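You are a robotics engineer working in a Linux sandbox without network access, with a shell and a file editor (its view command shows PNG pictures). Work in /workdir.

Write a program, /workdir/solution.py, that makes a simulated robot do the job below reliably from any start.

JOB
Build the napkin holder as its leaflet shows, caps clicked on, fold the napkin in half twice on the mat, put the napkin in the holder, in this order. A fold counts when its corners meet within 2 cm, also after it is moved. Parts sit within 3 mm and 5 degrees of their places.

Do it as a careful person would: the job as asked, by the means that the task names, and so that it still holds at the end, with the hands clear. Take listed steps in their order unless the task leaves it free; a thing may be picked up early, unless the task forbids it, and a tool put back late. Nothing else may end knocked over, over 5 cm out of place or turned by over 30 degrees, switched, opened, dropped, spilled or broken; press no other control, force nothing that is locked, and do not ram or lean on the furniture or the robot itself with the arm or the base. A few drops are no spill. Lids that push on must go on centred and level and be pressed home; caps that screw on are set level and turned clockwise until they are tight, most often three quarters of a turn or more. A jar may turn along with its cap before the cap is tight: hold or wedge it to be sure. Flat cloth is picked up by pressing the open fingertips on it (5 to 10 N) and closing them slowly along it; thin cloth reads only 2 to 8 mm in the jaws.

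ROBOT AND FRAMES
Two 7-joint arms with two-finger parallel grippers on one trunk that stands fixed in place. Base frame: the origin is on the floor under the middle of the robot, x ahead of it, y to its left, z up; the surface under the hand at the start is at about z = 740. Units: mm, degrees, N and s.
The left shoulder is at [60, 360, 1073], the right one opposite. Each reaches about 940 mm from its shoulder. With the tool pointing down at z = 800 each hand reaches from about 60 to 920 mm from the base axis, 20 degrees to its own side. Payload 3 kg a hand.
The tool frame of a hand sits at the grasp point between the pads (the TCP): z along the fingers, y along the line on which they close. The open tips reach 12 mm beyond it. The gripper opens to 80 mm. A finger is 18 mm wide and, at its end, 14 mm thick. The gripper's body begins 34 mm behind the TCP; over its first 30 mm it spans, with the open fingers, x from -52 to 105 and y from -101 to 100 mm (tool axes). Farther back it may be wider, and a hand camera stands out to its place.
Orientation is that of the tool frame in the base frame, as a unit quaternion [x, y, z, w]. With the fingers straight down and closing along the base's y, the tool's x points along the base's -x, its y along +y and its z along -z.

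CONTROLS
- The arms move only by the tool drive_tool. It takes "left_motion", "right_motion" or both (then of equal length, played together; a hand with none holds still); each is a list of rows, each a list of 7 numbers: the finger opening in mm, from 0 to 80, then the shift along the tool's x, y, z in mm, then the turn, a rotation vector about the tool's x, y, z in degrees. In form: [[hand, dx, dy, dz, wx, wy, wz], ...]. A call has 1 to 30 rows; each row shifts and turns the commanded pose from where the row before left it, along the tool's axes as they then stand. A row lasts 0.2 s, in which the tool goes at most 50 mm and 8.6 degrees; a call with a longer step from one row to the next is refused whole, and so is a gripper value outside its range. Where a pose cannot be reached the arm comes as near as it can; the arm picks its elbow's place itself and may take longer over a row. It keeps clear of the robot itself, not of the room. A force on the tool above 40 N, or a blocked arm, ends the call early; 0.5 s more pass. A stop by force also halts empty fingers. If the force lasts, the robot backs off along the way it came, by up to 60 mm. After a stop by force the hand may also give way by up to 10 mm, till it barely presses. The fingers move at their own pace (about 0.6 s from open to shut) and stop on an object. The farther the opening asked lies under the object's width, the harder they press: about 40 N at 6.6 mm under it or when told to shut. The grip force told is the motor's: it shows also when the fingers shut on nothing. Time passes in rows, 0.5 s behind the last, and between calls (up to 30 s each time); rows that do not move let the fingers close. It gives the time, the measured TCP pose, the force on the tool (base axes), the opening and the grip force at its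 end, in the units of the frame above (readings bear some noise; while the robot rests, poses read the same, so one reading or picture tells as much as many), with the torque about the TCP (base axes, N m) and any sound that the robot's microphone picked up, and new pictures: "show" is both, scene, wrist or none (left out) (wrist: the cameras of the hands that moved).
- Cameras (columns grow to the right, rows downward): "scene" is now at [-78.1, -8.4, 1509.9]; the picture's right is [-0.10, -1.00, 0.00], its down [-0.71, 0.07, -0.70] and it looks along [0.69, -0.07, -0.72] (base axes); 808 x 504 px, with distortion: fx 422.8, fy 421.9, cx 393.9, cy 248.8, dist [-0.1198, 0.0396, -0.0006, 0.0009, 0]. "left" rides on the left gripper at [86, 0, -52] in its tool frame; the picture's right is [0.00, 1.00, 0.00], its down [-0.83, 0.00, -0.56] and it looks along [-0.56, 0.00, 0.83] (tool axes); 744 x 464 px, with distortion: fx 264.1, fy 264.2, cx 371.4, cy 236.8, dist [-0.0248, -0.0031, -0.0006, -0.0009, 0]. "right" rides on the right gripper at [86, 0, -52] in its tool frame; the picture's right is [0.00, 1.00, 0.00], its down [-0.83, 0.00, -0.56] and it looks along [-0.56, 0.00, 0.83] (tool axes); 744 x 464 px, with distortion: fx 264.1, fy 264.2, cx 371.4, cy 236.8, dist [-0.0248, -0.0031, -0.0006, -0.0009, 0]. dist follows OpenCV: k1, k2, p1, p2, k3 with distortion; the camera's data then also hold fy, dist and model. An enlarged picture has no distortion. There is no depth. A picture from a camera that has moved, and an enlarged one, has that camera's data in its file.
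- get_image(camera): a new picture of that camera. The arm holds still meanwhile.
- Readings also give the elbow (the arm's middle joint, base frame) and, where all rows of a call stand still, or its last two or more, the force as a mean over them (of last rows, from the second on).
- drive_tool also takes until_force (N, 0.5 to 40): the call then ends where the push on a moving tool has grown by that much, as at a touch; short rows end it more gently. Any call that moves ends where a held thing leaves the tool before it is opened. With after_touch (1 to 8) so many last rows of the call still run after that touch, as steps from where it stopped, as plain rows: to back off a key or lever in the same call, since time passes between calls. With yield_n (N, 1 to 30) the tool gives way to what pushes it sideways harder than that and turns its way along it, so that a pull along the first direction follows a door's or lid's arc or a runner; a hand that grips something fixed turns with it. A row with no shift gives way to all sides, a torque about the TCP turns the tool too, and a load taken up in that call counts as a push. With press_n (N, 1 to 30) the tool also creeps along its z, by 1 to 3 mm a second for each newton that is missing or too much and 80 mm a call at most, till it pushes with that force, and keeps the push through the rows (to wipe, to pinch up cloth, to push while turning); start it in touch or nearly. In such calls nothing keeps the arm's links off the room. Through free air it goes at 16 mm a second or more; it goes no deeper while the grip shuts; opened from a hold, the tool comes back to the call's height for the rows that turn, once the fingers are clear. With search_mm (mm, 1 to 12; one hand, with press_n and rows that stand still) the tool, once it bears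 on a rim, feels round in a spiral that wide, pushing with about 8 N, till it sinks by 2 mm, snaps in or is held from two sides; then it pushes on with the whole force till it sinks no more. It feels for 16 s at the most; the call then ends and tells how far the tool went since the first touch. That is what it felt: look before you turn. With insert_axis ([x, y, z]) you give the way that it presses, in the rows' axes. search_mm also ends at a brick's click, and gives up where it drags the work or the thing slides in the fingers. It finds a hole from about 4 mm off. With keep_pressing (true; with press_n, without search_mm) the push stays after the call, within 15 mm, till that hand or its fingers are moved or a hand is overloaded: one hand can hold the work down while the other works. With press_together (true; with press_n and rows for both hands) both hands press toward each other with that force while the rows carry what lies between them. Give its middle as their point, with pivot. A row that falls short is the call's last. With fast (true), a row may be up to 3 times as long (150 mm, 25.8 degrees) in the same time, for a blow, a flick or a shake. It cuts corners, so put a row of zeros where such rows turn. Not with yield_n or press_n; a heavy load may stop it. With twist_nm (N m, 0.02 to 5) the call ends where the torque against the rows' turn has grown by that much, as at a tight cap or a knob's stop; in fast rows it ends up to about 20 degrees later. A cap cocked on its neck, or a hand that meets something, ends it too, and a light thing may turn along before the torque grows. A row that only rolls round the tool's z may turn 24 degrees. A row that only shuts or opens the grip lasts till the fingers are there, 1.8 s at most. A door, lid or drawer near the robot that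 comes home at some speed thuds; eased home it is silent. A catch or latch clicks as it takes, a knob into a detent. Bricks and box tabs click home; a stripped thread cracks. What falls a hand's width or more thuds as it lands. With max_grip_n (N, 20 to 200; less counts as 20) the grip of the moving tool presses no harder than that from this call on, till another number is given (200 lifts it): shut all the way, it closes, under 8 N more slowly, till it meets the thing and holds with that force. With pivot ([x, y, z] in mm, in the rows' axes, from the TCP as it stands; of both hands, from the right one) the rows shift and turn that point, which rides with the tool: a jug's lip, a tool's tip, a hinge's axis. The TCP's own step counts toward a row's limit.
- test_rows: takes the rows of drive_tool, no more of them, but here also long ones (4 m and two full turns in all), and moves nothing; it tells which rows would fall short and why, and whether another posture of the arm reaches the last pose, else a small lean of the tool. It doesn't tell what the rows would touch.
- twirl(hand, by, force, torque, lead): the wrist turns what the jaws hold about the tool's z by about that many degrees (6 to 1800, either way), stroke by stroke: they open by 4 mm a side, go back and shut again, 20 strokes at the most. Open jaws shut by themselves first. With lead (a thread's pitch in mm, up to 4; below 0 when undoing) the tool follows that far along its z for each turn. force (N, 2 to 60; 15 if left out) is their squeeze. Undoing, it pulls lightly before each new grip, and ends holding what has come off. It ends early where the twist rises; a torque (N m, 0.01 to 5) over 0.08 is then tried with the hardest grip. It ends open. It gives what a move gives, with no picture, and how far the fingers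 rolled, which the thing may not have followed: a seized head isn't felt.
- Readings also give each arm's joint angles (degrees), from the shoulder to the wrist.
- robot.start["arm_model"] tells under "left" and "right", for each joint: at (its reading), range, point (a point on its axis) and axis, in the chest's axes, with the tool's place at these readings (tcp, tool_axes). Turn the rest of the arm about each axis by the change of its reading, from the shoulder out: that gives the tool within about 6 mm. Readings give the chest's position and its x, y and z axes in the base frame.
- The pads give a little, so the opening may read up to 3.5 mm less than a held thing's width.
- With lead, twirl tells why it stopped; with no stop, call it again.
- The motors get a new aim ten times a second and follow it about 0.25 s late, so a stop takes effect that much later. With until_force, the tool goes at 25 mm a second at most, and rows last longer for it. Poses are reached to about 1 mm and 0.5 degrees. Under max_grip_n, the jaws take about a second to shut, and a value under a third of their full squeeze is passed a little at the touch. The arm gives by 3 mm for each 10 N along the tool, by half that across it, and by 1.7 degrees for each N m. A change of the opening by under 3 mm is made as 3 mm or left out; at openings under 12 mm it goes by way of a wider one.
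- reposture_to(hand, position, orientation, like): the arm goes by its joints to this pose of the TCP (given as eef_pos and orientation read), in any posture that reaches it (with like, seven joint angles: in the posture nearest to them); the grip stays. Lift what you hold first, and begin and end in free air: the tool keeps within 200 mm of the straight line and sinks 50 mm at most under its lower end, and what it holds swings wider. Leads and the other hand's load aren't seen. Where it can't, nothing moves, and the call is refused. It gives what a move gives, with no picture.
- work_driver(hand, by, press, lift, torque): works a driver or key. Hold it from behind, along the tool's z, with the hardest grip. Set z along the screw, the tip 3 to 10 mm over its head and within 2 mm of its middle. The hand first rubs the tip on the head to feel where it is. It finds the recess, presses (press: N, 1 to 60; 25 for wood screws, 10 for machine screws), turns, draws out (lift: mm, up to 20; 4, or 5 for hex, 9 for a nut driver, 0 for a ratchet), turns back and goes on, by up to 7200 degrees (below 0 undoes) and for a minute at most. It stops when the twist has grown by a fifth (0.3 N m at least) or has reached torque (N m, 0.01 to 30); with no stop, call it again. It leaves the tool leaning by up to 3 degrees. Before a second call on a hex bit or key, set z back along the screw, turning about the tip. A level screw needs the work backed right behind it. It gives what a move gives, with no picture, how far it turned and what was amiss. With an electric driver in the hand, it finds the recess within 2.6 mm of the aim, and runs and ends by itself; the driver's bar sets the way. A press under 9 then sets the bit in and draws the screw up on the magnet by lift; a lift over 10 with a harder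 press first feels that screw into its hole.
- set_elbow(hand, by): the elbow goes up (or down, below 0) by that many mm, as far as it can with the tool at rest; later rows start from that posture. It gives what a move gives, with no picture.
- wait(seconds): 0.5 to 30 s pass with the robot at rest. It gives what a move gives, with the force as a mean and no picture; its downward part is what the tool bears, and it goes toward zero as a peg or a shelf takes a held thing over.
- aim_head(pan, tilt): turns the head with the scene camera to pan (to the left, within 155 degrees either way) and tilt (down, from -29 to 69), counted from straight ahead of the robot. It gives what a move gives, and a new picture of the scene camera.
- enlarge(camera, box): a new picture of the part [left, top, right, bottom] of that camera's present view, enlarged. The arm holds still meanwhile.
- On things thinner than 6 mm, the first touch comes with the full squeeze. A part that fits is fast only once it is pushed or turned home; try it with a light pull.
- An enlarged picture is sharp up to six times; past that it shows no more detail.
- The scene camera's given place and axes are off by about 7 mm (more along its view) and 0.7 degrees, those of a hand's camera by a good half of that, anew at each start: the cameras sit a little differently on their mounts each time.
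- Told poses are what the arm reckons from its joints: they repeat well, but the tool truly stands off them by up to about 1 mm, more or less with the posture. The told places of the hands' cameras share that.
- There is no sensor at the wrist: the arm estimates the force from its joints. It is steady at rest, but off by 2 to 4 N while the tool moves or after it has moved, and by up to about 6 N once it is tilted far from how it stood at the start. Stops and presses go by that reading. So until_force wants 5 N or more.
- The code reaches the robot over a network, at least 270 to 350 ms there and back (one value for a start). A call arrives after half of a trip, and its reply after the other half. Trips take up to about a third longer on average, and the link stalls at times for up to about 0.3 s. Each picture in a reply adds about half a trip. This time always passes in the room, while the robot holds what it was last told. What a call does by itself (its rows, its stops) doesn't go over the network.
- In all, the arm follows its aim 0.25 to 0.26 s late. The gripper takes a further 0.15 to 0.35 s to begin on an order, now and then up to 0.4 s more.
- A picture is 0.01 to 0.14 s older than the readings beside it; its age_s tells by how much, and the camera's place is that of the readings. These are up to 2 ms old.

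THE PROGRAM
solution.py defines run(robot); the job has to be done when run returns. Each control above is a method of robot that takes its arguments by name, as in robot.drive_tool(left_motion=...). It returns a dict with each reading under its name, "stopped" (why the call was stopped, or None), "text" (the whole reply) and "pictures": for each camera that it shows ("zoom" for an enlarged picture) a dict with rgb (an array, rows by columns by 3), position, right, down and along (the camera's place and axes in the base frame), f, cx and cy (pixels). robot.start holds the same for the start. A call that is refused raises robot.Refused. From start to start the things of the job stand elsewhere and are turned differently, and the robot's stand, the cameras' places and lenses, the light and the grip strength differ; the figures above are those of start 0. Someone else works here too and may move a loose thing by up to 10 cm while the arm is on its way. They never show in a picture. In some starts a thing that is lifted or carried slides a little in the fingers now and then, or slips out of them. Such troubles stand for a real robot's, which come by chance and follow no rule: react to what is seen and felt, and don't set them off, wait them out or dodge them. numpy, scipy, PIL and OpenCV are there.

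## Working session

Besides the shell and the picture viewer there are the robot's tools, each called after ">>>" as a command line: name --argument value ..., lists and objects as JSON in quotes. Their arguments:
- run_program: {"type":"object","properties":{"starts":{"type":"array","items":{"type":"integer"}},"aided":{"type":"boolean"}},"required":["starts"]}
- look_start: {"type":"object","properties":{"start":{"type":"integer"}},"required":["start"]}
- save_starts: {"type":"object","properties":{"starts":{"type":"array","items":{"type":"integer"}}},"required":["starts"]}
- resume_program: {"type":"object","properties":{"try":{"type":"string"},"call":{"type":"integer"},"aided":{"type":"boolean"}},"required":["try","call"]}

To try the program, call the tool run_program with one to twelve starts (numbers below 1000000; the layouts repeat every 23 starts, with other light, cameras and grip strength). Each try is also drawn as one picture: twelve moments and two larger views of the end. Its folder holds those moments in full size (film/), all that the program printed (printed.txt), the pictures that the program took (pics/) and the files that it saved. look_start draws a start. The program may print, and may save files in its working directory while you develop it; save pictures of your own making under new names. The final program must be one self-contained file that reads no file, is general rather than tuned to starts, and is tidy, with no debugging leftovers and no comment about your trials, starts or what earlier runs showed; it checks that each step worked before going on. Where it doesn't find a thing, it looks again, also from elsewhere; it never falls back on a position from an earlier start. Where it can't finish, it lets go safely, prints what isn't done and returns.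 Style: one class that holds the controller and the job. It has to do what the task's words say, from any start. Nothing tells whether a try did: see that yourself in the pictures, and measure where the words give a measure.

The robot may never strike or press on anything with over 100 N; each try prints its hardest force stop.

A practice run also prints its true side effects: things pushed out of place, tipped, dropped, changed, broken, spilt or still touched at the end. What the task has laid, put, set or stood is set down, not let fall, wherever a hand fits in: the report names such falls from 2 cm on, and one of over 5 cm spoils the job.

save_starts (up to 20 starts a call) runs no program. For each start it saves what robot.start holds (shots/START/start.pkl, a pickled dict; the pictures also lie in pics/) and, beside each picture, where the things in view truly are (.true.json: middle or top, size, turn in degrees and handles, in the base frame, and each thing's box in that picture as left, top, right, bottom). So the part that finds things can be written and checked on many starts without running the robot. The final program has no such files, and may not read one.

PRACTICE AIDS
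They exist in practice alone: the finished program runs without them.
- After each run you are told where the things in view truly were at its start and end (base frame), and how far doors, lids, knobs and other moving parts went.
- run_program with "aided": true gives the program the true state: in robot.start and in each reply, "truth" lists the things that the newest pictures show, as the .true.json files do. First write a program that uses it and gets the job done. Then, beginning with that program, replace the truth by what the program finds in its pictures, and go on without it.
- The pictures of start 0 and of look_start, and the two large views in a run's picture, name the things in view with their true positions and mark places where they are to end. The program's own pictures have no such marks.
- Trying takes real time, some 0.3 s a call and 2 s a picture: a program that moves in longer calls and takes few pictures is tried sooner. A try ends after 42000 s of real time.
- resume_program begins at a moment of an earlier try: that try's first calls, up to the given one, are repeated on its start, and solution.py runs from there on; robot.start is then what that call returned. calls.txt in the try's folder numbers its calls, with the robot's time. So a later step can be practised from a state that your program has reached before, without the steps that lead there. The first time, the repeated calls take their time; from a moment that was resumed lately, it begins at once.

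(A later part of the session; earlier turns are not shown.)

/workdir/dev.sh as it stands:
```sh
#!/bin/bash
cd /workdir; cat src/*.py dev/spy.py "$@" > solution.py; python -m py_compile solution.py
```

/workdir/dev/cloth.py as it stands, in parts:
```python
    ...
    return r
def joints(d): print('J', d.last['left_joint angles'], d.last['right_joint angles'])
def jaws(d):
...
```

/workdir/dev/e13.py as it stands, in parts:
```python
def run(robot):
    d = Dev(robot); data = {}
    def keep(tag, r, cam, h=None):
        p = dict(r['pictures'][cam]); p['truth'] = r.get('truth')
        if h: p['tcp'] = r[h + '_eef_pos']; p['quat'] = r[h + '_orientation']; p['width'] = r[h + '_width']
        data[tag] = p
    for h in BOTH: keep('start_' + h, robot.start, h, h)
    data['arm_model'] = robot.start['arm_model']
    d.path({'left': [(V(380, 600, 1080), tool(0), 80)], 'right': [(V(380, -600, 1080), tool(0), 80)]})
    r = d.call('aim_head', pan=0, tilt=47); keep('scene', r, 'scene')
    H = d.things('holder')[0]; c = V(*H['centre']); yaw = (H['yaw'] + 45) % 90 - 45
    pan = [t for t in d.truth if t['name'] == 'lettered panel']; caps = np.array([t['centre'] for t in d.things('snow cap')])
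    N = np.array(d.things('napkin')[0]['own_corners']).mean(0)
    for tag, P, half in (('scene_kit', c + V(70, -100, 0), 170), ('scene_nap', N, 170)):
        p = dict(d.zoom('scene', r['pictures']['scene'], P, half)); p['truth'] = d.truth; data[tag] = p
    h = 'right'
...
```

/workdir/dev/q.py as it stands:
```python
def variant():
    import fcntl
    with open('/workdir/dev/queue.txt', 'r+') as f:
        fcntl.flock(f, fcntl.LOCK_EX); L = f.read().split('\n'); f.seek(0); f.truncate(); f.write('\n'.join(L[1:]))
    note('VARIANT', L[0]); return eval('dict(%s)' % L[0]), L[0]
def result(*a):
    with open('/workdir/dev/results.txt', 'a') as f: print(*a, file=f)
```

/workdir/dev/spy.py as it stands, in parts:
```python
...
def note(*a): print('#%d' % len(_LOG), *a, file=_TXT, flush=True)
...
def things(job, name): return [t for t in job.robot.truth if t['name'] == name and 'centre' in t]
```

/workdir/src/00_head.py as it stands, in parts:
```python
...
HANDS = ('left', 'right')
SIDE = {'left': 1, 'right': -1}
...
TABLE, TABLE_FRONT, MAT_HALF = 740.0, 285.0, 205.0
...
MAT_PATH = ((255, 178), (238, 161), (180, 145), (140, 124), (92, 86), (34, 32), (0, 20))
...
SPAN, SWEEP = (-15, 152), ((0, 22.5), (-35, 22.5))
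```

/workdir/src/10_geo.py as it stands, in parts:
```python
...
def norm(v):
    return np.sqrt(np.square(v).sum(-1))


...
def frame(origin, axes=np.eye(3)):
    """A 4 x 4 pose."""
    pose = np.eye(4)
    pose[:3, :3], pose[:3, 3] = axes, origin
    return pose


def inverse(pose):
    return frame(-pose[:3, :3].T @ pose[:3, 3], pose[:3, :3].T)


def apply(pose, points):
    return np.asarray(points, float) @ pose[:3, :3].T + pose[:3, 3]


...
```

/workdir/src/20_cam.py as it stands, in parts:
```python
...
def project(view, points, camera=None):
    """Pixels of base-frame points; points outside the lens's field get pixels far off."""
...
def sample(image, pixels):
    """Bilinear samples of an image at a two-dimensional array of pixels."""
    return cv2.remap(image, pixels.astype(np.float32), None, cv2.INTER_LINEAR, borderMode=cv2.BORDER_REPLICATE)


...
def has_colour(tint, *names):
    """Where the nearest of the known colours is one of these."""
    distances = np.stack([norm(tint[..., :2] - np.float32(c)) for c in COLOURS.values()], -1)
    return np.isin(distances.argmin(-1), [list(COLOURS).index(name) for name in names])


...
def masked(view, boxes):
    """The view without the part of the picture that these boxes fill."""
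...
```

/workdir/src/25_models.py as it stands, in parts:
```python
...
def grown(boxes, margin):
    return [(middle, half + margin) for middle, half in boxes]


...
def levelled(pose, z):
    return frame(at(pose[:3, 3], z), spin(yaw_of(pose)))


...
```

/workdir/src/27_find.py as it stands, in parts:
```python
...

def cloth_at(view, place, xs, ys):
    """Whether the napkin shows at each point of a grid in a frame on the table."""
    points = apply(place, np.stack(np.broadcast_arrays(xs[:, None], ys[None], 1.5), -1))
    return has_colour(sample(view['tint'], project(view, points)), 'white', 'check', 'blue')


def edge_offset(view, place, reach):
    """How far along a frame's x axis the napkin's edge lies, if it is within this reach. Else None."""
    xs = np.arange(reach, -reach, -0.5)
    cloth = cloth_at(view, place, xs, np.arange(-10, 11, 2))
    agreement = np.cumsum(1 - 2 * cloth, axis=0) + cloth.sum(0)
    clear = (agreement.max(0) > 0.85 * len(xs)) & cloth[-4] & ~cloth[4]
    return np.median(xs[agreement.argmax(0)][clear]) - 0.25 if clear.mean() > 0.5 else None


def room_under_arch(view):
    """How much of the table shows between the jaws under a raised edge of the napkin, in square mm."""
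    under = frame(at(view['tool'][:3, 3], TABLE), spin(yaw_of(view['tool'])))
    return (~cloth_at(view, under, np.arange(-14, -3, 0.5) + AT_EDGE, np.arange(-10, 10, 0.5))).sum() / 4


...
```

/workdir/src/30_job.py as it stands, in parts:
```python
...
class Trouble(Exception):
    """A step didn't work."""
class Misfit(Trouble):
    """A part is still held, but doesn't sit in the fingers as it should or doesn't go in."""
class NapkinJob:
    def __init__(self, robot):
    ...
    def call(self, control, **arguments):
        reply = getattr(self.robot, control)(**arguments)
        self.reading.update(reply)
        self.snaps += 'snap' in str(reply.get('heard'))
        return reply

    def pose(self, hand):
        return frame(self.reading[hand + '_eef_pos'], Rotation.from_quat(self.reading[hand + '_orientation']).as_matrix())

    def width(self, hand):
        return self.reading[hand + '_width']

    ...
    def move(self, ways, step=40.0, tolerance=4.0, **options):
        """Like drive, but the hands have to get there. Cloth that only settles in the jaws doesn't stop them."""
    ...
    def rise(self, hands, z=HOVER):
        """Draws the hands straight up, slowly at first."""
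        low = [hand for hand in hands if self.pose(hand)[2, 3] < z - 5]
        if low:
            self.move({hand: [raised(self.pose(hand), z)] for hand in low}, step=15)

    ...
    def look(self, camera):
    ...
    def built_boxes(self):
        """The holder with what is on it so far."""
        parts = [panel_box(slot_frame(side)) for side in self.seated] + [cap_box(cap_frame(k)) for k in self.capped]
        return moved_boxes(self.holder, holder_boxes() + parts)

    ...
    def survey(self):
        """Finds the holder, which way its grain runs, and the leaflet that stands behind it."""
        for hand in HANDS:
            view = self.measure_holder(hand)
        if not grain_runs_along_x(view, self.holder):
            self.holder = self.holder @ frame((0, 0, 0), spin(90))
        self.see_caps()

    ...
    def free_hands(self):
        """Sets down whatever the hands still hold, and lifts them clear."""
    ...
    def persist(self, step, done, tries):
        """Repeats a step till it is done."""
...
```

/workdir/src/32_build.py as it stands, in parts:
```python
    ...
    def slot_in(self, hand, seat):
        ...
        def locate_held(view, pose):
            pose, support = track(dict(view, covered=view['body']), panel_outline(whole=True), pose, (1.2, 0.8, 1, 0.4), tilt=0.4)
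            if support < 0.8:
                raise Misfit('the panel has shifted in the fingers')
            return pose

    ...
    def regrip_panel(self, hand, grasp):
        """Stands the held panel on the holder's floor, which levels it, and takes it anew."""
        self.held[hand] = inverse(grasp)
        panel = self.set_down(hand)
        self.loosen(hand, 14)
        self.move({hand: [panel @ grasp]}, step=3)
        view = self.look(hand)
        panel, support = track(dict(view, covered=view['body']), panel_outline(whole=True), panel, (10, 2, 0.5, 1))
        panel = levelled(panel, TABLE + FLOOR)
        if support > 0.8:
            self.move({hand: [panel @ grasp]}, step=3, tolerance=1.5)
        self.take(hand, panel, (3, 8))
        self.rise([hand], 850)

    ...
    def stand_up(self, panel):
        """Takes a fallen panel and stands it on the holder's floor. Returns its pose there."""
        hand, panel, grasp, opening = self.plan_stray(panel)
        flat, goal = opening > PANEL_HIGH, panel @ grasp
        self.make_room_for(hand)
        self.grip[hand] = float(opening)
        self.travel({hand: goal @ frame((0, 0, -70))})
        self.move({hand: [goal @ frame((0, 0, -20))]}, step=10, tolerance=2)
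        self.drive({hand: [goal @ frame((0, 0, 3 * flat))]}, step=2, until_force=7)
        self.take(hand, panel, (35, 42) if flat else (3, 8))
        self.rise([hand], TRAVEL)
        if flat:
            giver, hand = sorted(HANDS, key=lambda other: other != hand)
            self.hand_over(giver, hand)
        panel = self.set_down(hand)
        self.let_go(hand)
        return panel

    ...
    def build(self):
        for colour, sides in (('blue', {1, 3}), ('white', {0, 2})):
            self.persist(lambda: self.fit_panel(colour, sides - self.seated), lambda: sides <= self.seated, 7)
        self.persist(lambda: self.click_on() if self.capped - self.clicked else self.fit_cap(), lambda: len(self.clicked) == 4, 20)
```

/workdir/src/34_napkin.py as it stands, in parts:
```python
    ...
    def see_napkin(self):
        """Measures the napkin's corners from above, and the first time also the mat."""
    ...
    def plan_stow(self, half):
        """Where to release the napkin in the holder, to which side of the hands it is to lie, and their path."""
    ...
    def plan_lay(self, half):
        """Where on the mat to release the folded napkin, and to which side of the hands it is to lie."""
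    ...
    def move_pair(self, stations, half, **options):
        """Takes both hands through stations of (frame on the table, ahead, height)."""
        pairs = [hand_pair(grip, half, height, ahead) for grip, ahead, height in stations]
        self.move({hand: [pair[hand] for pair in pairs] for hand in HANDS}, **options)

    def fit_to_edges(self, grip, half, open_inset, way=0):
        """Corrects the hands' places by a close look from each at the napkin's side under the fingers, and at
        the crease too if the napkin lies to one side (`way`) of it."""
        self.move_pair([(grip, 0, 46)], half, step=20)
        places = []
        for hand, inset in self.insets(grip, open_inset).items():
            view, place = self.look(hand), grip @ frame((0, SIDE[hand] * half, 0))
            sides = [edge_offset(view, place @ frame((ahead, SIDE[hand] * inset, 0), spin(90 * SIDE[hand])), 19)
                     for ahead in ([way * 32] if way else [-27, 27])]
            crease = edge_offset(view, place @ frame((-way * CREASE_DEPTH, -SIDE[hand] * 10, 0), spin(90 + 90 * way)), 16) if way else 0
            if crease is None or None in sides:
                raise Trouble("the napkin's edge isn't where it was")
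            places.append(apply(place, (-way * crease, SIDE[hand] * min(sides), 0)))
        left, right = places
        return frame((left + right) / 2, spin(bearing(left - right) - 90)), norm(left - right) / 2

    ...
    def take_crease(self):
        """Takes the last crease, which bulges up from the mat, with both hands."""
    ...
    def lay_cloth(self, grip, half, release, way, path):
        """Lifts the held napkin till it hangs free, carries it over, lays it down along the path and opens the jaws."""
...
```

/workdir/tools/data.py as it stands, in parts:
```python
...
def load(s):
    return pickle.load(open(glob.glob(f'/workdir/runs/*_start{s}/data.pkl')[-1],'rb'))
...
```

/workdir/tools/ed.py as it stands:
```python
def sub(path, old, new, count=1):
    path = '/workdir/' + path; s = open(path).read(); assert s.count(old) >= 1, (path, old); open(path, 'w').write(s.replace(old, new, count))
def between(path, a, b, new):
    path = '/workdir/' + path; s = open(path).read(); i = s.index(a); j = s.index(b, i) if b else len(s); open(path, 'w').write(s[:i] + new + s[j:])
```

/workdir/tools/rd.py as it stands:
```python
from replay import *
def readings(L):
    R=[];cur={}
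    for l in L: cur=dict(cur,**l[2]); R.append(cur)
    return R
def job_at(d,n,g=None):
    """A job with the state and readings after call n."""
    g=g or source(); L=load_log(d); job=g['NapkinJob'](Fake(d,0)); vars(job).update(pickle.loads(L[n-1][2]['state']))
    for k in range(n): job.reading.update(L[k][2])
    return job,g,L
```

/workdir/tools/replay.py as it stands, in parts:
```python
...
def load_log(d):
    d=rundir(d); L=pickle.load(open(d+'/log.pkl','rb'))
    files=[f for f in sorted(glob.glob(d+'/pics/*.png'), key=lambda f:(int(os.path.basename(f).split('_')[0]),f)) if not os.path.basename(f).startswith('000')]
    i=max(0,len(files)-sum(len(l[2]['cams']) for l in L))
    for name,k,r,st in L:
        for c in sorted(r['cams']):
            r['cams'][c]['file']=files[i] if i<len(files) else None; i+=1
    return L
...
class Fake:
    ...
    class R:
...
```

```bash
cd /workdir/tools && for d in $(grep -l "locate_held" ../runs/*/spy.txt | xargs -n1 dirname); do [ -f $d/log.pkl ] && python events.py $d 2>/dev/null | grep -v JUMP | sed 's/..\/runs\///' ; done | cut -c1-150 | tail -50; grep -h "track locate_held" ../runs/*/spy.txt | awk '{print int($5*20)/20}' | sort | uniq -c
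```

```text
019_start58 39 fit_panel press_home SLIDE lettered panel [-2.  -0.2 -3.7] tilt 3 11 lean 0 z 795.0
019_start58 98 fit_panel press_home SLIDE lettered panel [-1.  -0.4 -3.3] tilt 1 12 lean 6 z 798.0
019_start58 108 fit_panel press_home SLIDE lettered panel [-1.9 -0.  -2.3] tilt 6 12 lean 1 z 799.2
022_start59 163 line_up travel SLIDE snow cap [ 1.  -2.3  0.7] tilt 0 0 lean 22 z 899.1
022_start60 99 fit_cap press_home SLIDE snow cap [ 0.1 -0.3 -3.8] tilt 1 0 lean 1 z 800.4
022_start60 133 fit_cap press_home SLIDE snow cap [ 0.4  0.3 -2.6] tilt 0 0 lean 12 z 802.1
022_start60 154 fit_cap press_home SLIDE snow cap [-2.3  0.2 -5.6] tilt 0 15 lean 23 z 802.7
022_start61 55 pick rise DROP at [ 603.4 -216.8  840.3] 1.6s after grip ('snowflake panel', [620.0, -215.0, 764.0], 1.0, 8, [744.0, 784.0]) None
022_start61 141 fit_cap press_home SLIDE snow cap [-0.3 -0.1 -2.3] tilt 0 0 lean 13 z 803.2
022_start62 80 fit_panel slot_in SLIDE snowflake panel [-1.1 -0.1 -2.2] tilt 15 6 lean 0 z 807.1
022_start62 81 fit_panel slot_in SLIDE snowflake panel [-1.5  0.2 -2.1] tilt 6 12 lean 0 z 796.1
025_start63 23 line_up travel DROP at [ 461.6 -169.7  900.9] 5.1s after grip ('lettered panel', [488.0, -187.0, 751.0], 69.0, 90, [748.0, 754.0]) thud
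025_start64 86 fit_panel slot_in SLIDE snowflake panel [-0.8  0.3 -2.4] tilt 5 12 lean 2 z 795.5
025_start64 91 regrip_panel set_down SLIDE snowflake panel [ 2.  -0.6  2.7] tilt 10 0 lean 1 z 778.9
025_start67 42 line_up travel DROP at [ 532.  -135.8  900.5] 3.8s after grip ('lettered panel', [552.0, -184.0, 789.0], 2.0, 17, [748.0, 830.0]) None
185_start64 79 take rise DROP at [ 544.  -294.6  832.3] 1.6s after grip ('snowflake panel', [562.0, -293.0, 764.0], 4.0, 0, [744.0, 783.0]) None
185_start64 96 fit_panel slot_in SLIDE snowflake panel [-2.   0.2 -2. ] tilt 5 12 lean 1 z 796.1
185_start64 101 regrip_panel set_down SLIDE snowflake panel [ 2.3 -0.8  2.8] tilt 11 0 lean 1 z 779.3
185_start64 115 fit_panel slot_in SLIDE snowflake panel [-1.5  0.8 -1.9] tilt 5 12 lean 1 z 796.3
185_start64 120 regrip_panel set_down SLIDE snowflake panel [2.7 0.4 2.7] tilt 10 0 lean 0 z 779.4
185_start64 134 fit_panel slot_in SLIDE snowflake panel [-1.6 -0.3 -2.2] tilt 5 12 lean 1 z 796.3
185_start64 139 regrip_panel set_down SLIDE snowflake panel [3.1 0.1 3.5] tilt 11 0 lean 0 z 779.2
185_start64 153 fit_panel slot_in SLIDE snowflake panel [-2.1 -0.5 -2. ] tilt 5 12 lean 0 z 796.3
185_start64 158 regrip_panel set_down SLIDE snowflake panel [3.2 0.8 3. ] tilt 12 0 lean 1 z 779.3
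185_start68 175 line_up travel SLIDE snow cap [-0.8  1.9  0.7] tilt 0 0 lean 12 z 848.2
185_start68 285 g move_pair DROP at [461.5 359.2 798.3] 582.6s after grip ('snow cap', [439.0, 119.0, 798.0], 105.0, 0, [788.0, 808.0]) None
185_start68 285 g move_pair DROP at [504.6 237.4 798.2] 582.6s after grip ('snowflake panel', [549.0, 119.0, 768.0], 0.0, 0, [748.0, 787.0]) None
190_start1008 261 stand_up set_down DROP at [ 553.1 -114.4  825.6] 6.2s after grip ('lettered panel', [594.0, -92.0, 768.0], 29.0, 3, [748.0, 788.0]) 
190_start115 281 g move_pair DROP at [597.4 148.  797.6] 584.4s after grip ('snowflake panel', [554.0, -122.0, 768.0], 0.0, 0, [748.0, 787.0]) None
190_start115 281 g move_pair DROP at [680.6  44.4 798.1] 584.4s after grip ('snow cap', [664.0, -122.0, 798.0], -52.0, 0, [788.0, 808.0]) None
190_start115 315 take_crease clamp DROP at [684.5 149.6 757.7] 659.3s after grip ('snow cap', [664.0, -122.0, 798.0], -52.0, 0, [788.0, 808.0]) None
190_start115 315 take_crease clamp DROP at [690.9  17.8 757. ] 659.3s after grip ('snow cap', [664.0, -122.0, 798.0], -52.0, 0, [788.0, 808.0]) None
190_start117 237 regrip_panel rise DROP at [ 644.8 -187.7  834.4] 1.5s after grip ('lettered panel', [653.0, -171.0, 768.0], 62.0, 0, [748.0, 787.0]) 
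190_start117 321 regrip_panel rise DROP at [ 644.8 -185.4  842.1] 1.6s after grip ('lettered panel', [653.0, -171.0, 768.0], 62.0, 0, [748.0, 787.0]) 
190_start117 412 regrip_panel rise DROP at [ 644.5 -186.1  834.7] 1.5s after grip ('lettered panel', [654.0, -168.0, 768.0], 62.0, 0, [748.0, 787.0]) 
190_start117 595 pick rise DROP at [ 645.9 -185.6  850.2] 2.1s after grip ('lettered panel', [650.0, -178.0, 768.0], 63.0, 1, [748.0, 787.0]) None
      1 0.35
      1 0.45
      1 0.5
      2 0.55
      2 0.6
      5 0.65
     13 0.7
     10 0.75
     11 0.8
     44 0.85
     38 0.9
    103 0.95
     57 1
```

```bash
cd /workdir/tools && python - <<'EOF'
from ed import *
sub('src/32_build.py',"if support < 0.8:\n                raise Misfit('the panel has shifted","if support < 0.55:\n                raise Misfit('the panel has shifted")
sub('src/32_build.py',"if support > 0.8:\n            self.move({hand: [panel @ grasp]}","if support > 0.55:\n            self.move({hand: [panel @ grasp]}")
sub('src/32_build.py','''        """Takes a fallen panel and stands it on the holder's floor. Returns its pose there."""
''','''        """Takes a fallen panel and stands it on the holder's floor, unless it stands already. Returns its pose."""
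        ground = self.ground(panel[:3, 3])
        if panel[2, 2] > 0.996 and abs(panel[2, 3] - ground[2]) < 5:
            return levelled(panel, ground[2])
''')
sub('src/32_build.py',"lambda: sides <= self.seated, 7)","lambda: sides <= self.seated, 12)")
between('src/27_find.py','def cloth_at(','def room_under_arch','''def cloth_at(view, place, xs, ys):
    """Whether the napkin shows at each point of a grid in a frame on the table. Where the view is covered,
    it is taken to lie on the frame's negative x side."""
    pixels = project(view, apply(place, np.stack(np.broadcast_arrays(xs[:, None], ys[None], 1.5), -1)))
    return np.where(sample(view['covered'], pixels) > 0.5, xs[:, None] < 0, has_colour(sample(view['tint'], pixels), 'white', 'check', 'blue'))


def edge_offset(view, place, reach):
    """How far along a frame's x axis the napkin's edge lies, if it is within this reach. Else None."""
    xs = np.arange(reach, -reach, -0.5)
    cloth = cloth_at(view, place, xs, np.arange(-10, 11, 2))
    agreement = np.cumsum(1 - 2 * cloth, axis=0) + cloth.sum(0)
    clear = (agreement.max(0) > 0.85 * len(xs)) & cloth[-4] & ~cloth[4]
    return np.median(xs[agreement.argmax(0)][clear]) - 0.25 if clear.mean() > 0.5 else None


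''')
sub('src/27_find.py',"return (~cloth_at(view, under,","return (~cloth_at(dict(view, covered=view['body']), under,")
sub('src/34_napkin.py',"view, place = self.look(hand), grip @ frame((0, SIDE[hand] * half, 0))","view, place = masked(self.look(hand), grown(self.built_boxes(), 2)), grip @ frame((0, SIDE[hand] * half, 0))")
from rd import *
L=load_log('/workdir/runs/190_start104')
for n in (295,296,297): print(L[n-1][2]['text'][:300].replace('\n',' | ')); print([L[n-1][2][k] for k in ('left_elbow','right_elbow','left_joint angles','right_joint angles')])
job,g,L=job_at('/workdir/runs/190_start104',293); print(job.holder[:3,3], job.plan_stow(70))
EOF
```

```text
time: 622.3 | left_eef_pos: [484.7, -172.6, 995.4] | left_orientation: [0.73, 0.683, -0.002, 0.001] | left_contact_force: [-2.7, -7.1, 0.9] | left_moment: [-0.4, -0.01, 0.06] | left_width: 4.5 | left_finger_force: 11.7 | left_joint angles: [7.4, 41.7, 57.4, 90.2, -36.8, 68.7, -21.8] | left_elbow: [293.1, 259.9, 127
[[293.1, 259.9, 1279.1], [42.0, -271.9, 1387.0], [7.4, 41.7, 57.4, 90.2, -36.8, 68.7, -21.8], [-38.3, -23.0, 44.4, 148.6, 21.6, 50.2, -97.3]]
time: 623.8 | left_eef_pos: [471.1, -191.1, 962.8] | left_orientation: [0.73, 0.683, -0.003, 0.001] | left_contact_force: [-4.5, -12.2, 0.1] | left_moment: [-0.16, -0.03, 0.13] | left_width: 4.5 | left_finger_force: 11.9 | left_joint angles: [11.1, 44.5, 55.0, 90.0, -38.7, 66.0, -19.3] | left_elbow: [297.9, 245.0, 
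[[297.9, 245.0, 1265.2], [55.2, -277.8, 1389.0], [11.1, 44.5, 55.0, 90.0, -38.7, 66.0, -19.3], [-40.5, -20.5, 46.1, 153.9, 22.1, 42.8, -98.9]]
time: 624.8 | left_eef_pos: [469.2, -193.3, 957.1] | left_orientation: [0.73, 0.683, -0.003, 0.001] | left_contact_force: [-5.7, -13.8, -0.9] | left_moment: [-0.07, -0.17, -0.01] | left_width: 4.5 | left_finger_force: 11.3 | left_joint angles: [11.5, 45.0, 54.7, 90.1, -39.0, 65.5, -19.0] | left_elbow: [298.0, 243.0
[[298.0, 243.0, 1262.9], [58.0, -279.9, 1390.0], [11.5, 45.0, 54.7, 90.1, -39.0, 65.5, -19.0], [-40.6, -19.9, 46.2, 154.8, 21.9, 41.3, -99.2]]
[ 611.09 -287.45  740.  ] (array([[   1.  ,    0.07,    0.  ,  671.23],
       [  -0.07,    1.  ,    0.  , -287.62],
       [   0.  ,    0.  ,    1.  ,  748.  ],
       [   0.  ,    0.  ,    0.  ,    1.  ]]), -1, [(215, 190), (170, 170), (135, 150), (100, 122), (70, 88), (48, 52), (34, 20), (24, 16), (3, 16), (0, 19)])
```

```bash
cd /workdir/tools && python - <<'EOF'
from rd import *
L=load_log('/workdir/runs/190_start104')
for n in (295,296,297): print(L[n-1][2]['text'][330:].replace('\n',' | ')[:700]); print()
import json
s=pickle.load(open('/workdir/runs/190_start104/start.pkl','rb')); print(json.dumps(s['arm_model']['left'])[:1500])
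EOF
ls ../runs/190_start104 ../runs/190_start104/film; grep -i "ram\|lean\|touch\|self" ../runs/190_start104/*.txt | grep -v spy | head
```

```text
pproached as far as the arm can: row 22 (row 22: the arm would meet the other arm; short by 10.0 mm and 0.0 degrees) | right_eef_pos: [472.7, -316.5, 993.3] | right_orientation: [-0.687, 0.727, 0.004, 0.004] | right_contact_force: [-0.9, 10.5, 0.9] | right_moment: [-0.05, 0.0, 0.01] | right_width: 3.9 | right_finger_force: 12.7 | right_joint angles: [-38.3, -23.0, 44.4, 148.6, 21.6, 50.2, -97.3] | right_elbow: [42.0, -271.9, 1387.0] | left joints allow a turn about the tool's z of: [200.0, -50.0] | right joints allow a turn about the tool's z of: [20.0, -120.0] | chest position: [-0.0, -0.1, 1073.0] | chest axes: [[1.0, -0.0001, -0.0001], [0.0001, 1.0, 0.0], [0.0001, 0.0, 1.0]] | head pan, t

, approached as far as the arm can: row 3 (row 3: the arm would meet the other arm; short by 12.0 mm and 0.0 degrees) | right_eef_pos: [456.9, -335.5, 952.5] | right_orientation: [-0.683, 0.731, 0.001, 0.002] | right_contact_force: [0.1, 12.9, 1.5] | right_moment: [0.16, 0.1, -0.03] | right_width: 3.9 | right_finger_force: 12.1 | right_joint angles: [-40.5, -20.5, 46.1, 153.9, 22.1, 42.8, -98.9] | right_elbow: [55.2, -277.8, 1389.0] | left joints allow a turn about the tool's z of: [200.0, -80.0] | right joints allow a turn about the tool's z of: [10.0, -120.0] | chest position: [-0.1, -0.1, 1073.0] | chest axes: [[1.0, 0.0, 0.0001], [0.0, 1.0, 0.0], [-0.0001, 0.0, 1.0]] | head pan, tilt: [0

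ch, approached as far as the arm can: row 1 (row 1: the arm would meet the other arm; short by 8.0 mm and 0.0 degrees) | right_eef_pos: [454.5, -338.8, 945.2] | right_orientation: [-0.684, 0.73, -0.001, 0.001] | right_contact_force: [0.4, 13.0, 1.7] | right_moment: [0.22, 0.13, 0.2] | right_width: 3.9 | right_finger_force: 12.3 | right_joint angles: [-40.6, -19.9, 46.2, 154.8, 21.9, 41.3, -99.2] | right_elbow: [58.0, -279.9, 1390.0] | left joints allow a turn about the tool's z of: [200.0, -80.0] | right joints allow a turn about the tool's z of: [10.0, -120.0] | chest position: [-0.0, -0.1, 1073.0] | chest axes: [[1.0, 0.0, 0.0], [0.0, 1.0, 0.0], [0.0, 0.0, 1.0]] | head pan, tilt: [0.1, 47.

{"at": [29.51, 0.91, 7.34, 127.1, -0.14, 52.02, 36.96], "range": [[-164.0, 164.0], [-99.0, 99.0], [-164.0, 164.0], [6.0, 174.0], [-164.0, 164.0], [-33.0, 179.0], [-209.0, 119.0]], "point": [[60.0, 360.0, 0.0], [60.0, 360.0, 0.0], [64.4, 357.5, 316.0], [130.4, 308.0, 314.7], [413.0, 95.8, 143.2], [413.0, 95.8, 143.2], [483.3, 43.0, 36.2]], "axis": [[0.0, 0.0, -1.0], [0.4926, 0.8703, 0.0], [-0.0139, 0.0079, -0.9999], [0.5997, 0.8002, -0.002], [-0.6298, 0.4736, 0.6157], [0.6009, 0.7993, -0.0002], [0.0004, -0.0001, 1.0]], "slides": [false, false, false, false, false, false, false], "tcp": [483.2, 43.0, -63.8], "tool_axes": [[-1.0, -0.0004, 0.0004], [-0.0004, 1.0, 0.0001], [-0.0004, 0.0001, -1.0]]}
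../runs/190_start104:
calls.txt
film
film.png
log.pkl
pics
printed.txt
solution.py
spy.txt
start.pkl
summary.txt

../runs/190_start104/film:
00_0s.png
01_58s.png
02_147s.png
03_239s.png
04_416s.png
05_651s.png
06_682s.png
07_731s.png
08_780s.png
09_784s.png
10_787s.png
11_812s.png
```

```bash
cd /workdir/tools && python - <<'EOF'
from rd import *
L=load_log('/workdir/runs/190_start104'); R=readings(L)
for n in (283,284,285,288,293,294,295,296): r=R[n-1]; print(n,L[n-1][0][:6],np.round(r['right_eef_pos']),np.round(r['right_elbow']),np.round(r['right_joint angles']),np.round(r['right_contact_force']))
EOF
grep -l test_rows ../dev/*.py | head; grep -h -A3 "test_rows" ../dev/e*.py | head -12 | cut -c1-200; grep -h -i "rows would\|fall short\|All .* rows" ../runs/*/printed.txt | cut -c1-330 | sort | uniq | head -5; python - <<'EOF'
import json,glob
for s in range(23):
    try: T=json.load(open(glob.glob(f'/workdir/shots/{s}/*scene*.true.json')[0]))
    except Exception as e: print(s,e); continue
    T=T if isinstance(T,list) else T.get('things',T)
    h=[t for t in T if t['name']=='holder'][0]; print(s,h['centre'][:2],h['yaw'],end=' | ')
EOF
```

```text
283 drive_ [ 688. -133.  900.] [ 302. -331. 1291.] [ -1.  34.  24.  99. -18.  51. -60.] [-1.  0.  1.]
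284 repost [ 688. -134.  899.] [ 319. -379. 1271.] [-17.  41.  44.  98. -34.  55. -51.] [-2.  0.  1.]
285 drive_ [688. -53. 850.] [ 348. -336. 1225.] [ -6.  51.  40.  88. -37.  55. -44.] [-1. -1.  1.]
288 drive_ [689. -54. 786.] [ 362. -328. 1192.] [ -3.  56.  36.  87. -40.  50. -43.] [-1.  0.  1.]
293 drive_ [680. -52. 759.] [ 366. -324. 1180.] [ -2.  58.  34.  87. -41.  48. -42.] [-1. -0.  2.]
294 drive_ [679. -54. 994.] [ 305. -339. 1288.] [ -9.  38.  46.  88. -29.  66. -48.] [-2. -0.  1.]
295 drive_ [ 473. -316.  993.] [  42. -272. 1387.] [-38. -23.  44. 149.  22.  50. -97.] [-1. 10.  1.]
296 drive_ [ 457. -336.  952.] [  55. -278. 1389.] [-40. -20.  46. 154.  22.  43. -99.] [ 0. 13.  2.]
../dev/x25.py
0 list index out of range
1 list index out of range
2 list index out of range
3 list index out of range
4 list index out of range
5 list index out of range
6 list index out of range
7 list index out of range
8 list index out of range
9 list index out of range
10 list index out of range
11 list index out of range
12 list index out of range
13 list index out of range
14 list index out of range
15 list index out of range
16 list index out of range
17 list index out of range
18 list index out of range
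19 list index out of range
20 list index out of range
21 list index out of range
22 list index out of range
```

```bash
cd /workdir && grep -B2 -A4 test_rows dev/x25.py | cut -c1-260; ls shots | head -30 | tr '\n' ' '; ls shots/$(ls shots | head -1); cat tools/ts5.py | head -12 | cut -c1-250; grep -l "x25\|test_rows" runs/*/solution.py | head -3; grep -h "test_rows" runs/*/calls.txt | head -3 | cut -c1-300
```

```text
def probe(job, h, goal):
    a = job.pose(h); mid = raised(goal, 900); rows = motion_rows([way_point(h, p) for p in (a, raised(a, 950), mid, goal)], 40)
    try: r = job.robot._r.test_rows(**{h + '_motion': rows}); return r['text']
    except job.robot.Refused as e: return 'REF ' + str(e)
def main(job):
    job.park(*HANDS); job.call('aim_head', pan=0, tilt=69)
    job.travel({'left': tool((300, 100, 950), 180 - 90)}); job.look('left'); job.travel({'left': tool((300, 100, 950), 0)}); job.look('left'); job.park('left')
0 1 10 11 12 13 14 15 16 17 18 19 2 20 21 22 23 24 25 3 4 5 6 7 8 9 pics
start.pkl
from rd import *
import json,time
g=source(); globals().update({k:v for k,v in g.items() if not k.startswith('__')})
class R: start={}
for s in map(int,sys.argv[1:]):
    T=sum((json.load(open(x))['things'] for x in glob.glob('/workdir/shots/%d/pics/*.true.json'%s)),[])
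    H=[t for t in T if t['name']=='holder' and 'centre' in t][0]; C={tuple(t['centre']) for t in T if t['name']=='snow cap' and 'centre' in t}
    job=NapkinJob(R); job.holder=frame(at(H['centre'],740),spin(H['yaw'])); job.leaflet=frame((851,-200,740)); job.seated={0,1,2,3}; job.loose_caps=[frame(at(o,740)) for o in C]; out=[]; t=time.time()
    for _ in range(8):
        if len(job.capped)==4: break
        try: h,src,gr,k,seat=job.plan_cap()
        except Trouble: out.append('FAIL'); break
runs/116_start68/solution.py
10 27.7 s test_rows
11 28.0 s test_rows
12 28.3 s test_rows
```

```bash
cd /workdir && cat runs/116_start68/printed.txt | cut -c1-260 | head -12; cd tools; python - <<'EOF'
import json,glob
for s in range(23):
    T=sum((json.load(open(x))['things'] for x in glob.glob('/workdir/shots/%d/pics/*.true.json'%s)),[])
    h=[t for t in T if t['name']=='holder' and 'centre' in t][0]; m=[t for t in T if 'mat' in t['name'] and 'centre' in t][0]
    print(s,[int(x) for x in h['centre'][:2]],int(h['yaw']),int(m['centre'][1]),end=' | ')
EOF
```

```text
calls 9 time 27Traceback (most recent call last):
  File "<stdin>", line 4, in <module>
IndexError: list index out of range
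```

```bash
cd /workdir && cat runs/116_start68/spy.txt | cut -c1-330 | tail -12; cd tools; python - <<'EOF'
import json,glob
for s in range(23):
    T=sum((json.load(open(x))['things'] for x in glob.glob('/workdir/shots/%d/pics/*.true.json'%s)),[])
    h=[t for t in T if t['name']=='holder' and 'centre' in t][0]; m=[t for t in T if 'napkin'==t['name'] and 'centre' in t][0]
    print(s,[int(x) for x in h['centre'][:2]],int(h['yaw']),[int(x) for x in m['centre'][:2]],end=' | ')
EOF
```

```text
#1 park>travel  l [379.1, 600.6, 1080.0] w79.9 F[-1, 0, -1] r [378.9, -599.9, 1079.9] w79.9 F[0, -1, -1]
#2 _run_code>main pan=0 tilt=69
#3 main>travel  l [311.1, 173.4, 969.9] w79.9 F[0, 2, -1]
#4 main>travel  l [299.6, 100.2, 950.5] w79.9 F[-1, 0, 0]
#5 _run_code>main camera=left
#6 main>travel  l [299.9, 99.8, 950.6] w79.9 F[-1, 0, 1]
#7 main>travel  l [300.1, 100.0, 950.5] w79.9 F[0, 1, 0]
#8 _run_code>main camera=left
#9 park>travel  l [380.3, 599.7, 1081.1] w79.9 F[-2, 1, 1]
0 [559, -224] -90 [725, 181] | 1 [623, 6] -85 [692, 366] | 2 [652, -169] -93 [695, 201] | 3 [586, 24] -92 [710, 360] | 4 [528, -69] -97 [737, 259] | 5 [647, -97] -84 [652, 278] | 6 [620, -95] -79 [712, 323] | 7 [559, -68] -177 [687, 306] | 8 [596, -195] -90 [737, 172] | 9 [611, -67] -87 [733, 291] | 10 [558, -74] -87 [735, 314] | 11 [589, -80] -74 [720, 311] | 12 [615, -285] 86 [750, 99] | 13 [584, -102] 94 [742, 317] | 14 [559, -82] -89 [763, 321] | 15 [563, 23] -88 [671, 389] | 16 [540, -82] 171 [746, 308] | 17 [563, -137] -103 [715, 263] | 18 [610, -100] -88 [680, 280] | 19 [596, -92] -87 [683, 304] | 20 [583, -13] -89 [740, 377] | 21 [543, -66] 1 [691, 334] | 22 [552, 15] -90 [719, 405] | 
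```

```bash
cd /workdir && cat > dev/z3.py <<'EOF'
I = lambda a: str(np.round(a).astype(int).tolist()).replace(' ', '')
def corners(job, g=np.eye(4)):
    for cam in ('left', 'right', 'scene'):
        job.call('get_image', camera=cam); t = things(job, 'napkin')
        if t: break
    t = t[0]; job.top = t['top_z'] - TABLE; return apply(inverse(g), np.array(t['own_corners'], float))
def spread(Z): return max(norm(a - b) for a in Z for b in Z)
LOW = MAT_PATH[:5] + ((50, 48), (34, 22), (24, 16), (3, 16), (0, 19))
def main(job):
    import os
    v, name = variant(); out = [os.getcwd().split('start')[-1], name]
    def ti(self, *a): Exception.__init__(self, *a); note('   TROUBLE', *a); out.append('!%s#%d' % (a[0].replace('the ', '')[:22], len(_LOG)))
    Trouble.__init__ = ti
    try:
        job.survey(); job.persist(job.fold, lambda: job.folds == 1, 3)
        globals()['SWEEP'] = ((0, v['sw']), (-35, v['sw'])) if v.get('sw') else ((0, 24),)
        lay, mp, clamp = job.lay_cloth, job.move_pair, job.clamp; last = []
        def lay2(grip, half, release, way, path):
            last[:] = [release, way]; order = sorted(HANDS, key=lambda h: -SIDE[h] * grip[:3, 1] @ job.open_side)
            out.append('\n   ' + '/'.join('%.1f,%d' % (job.width(h), job.reading[h + '_finger_force']) for h in order))
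            lay(grip, half, release, way, LOW if v.get('low') else MAT_PATH)
        def mp2(st, half, **k):
            mp(st, half, **k)
            if st[-1][2] == 178: Z = corners(job, st[-1][0]); out.append('H%d~%d y%d' % (job.pose('left')[2, 3] - TABLE - Z[:, 2].mean(), np.ptp(Z[:, 2]), np.ptp(Z[:, 1])))
            if st[-1][2] == 46 and job.folds == 2:
                for h in sorted(HANDS, key=lambda h: -SIDE[h] * st[-1][0][:3, 1] @ job.open_side): job.call('enlarge', camera=h, box=[292, 200, 452, 330])
        job.lay_cloth, job.move_pair = lay2, mp2
        def report():
            Z = corners(job, last[0]); out.append('e%d t%d x%s' % (spread(Z), job.top, I(Z[:, 0] * last[1]))); return spread(Z)
        job.persist(job.fold, lambda: job.folds == 2, 3); e = report()
        for k in range(v.get('n', 3)):
            if e > 35: break
            try:
                job.see_napkin(); grip, half = job.take_crease(); job.folds = 1; release, way = job.plan_lay(half); job.lay_cloth(grip, half, release, way, None); job.folds = 2
                job.move_pair([(release, way * a, z) for a, z in SWEEP], half, step=5); job.rise(HANDS, 870); e = report()
            except Trouble: job.folds = 2; job.free_hands()
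    except Trouble: pass
    finally: result(*out)
EOF
python - <<'EOF'
V=["sw=22.5","low=1","sw=0","low=1,sw=26"]
open('/workdir/dev/queue.txt','w').write('\n'.join(V*3)+'\n'); open('/workdir/dev/results.txt','w').write('')
EOF
./dev.sh dev/q.py dev/z3.py
```

```text
(no output)
```

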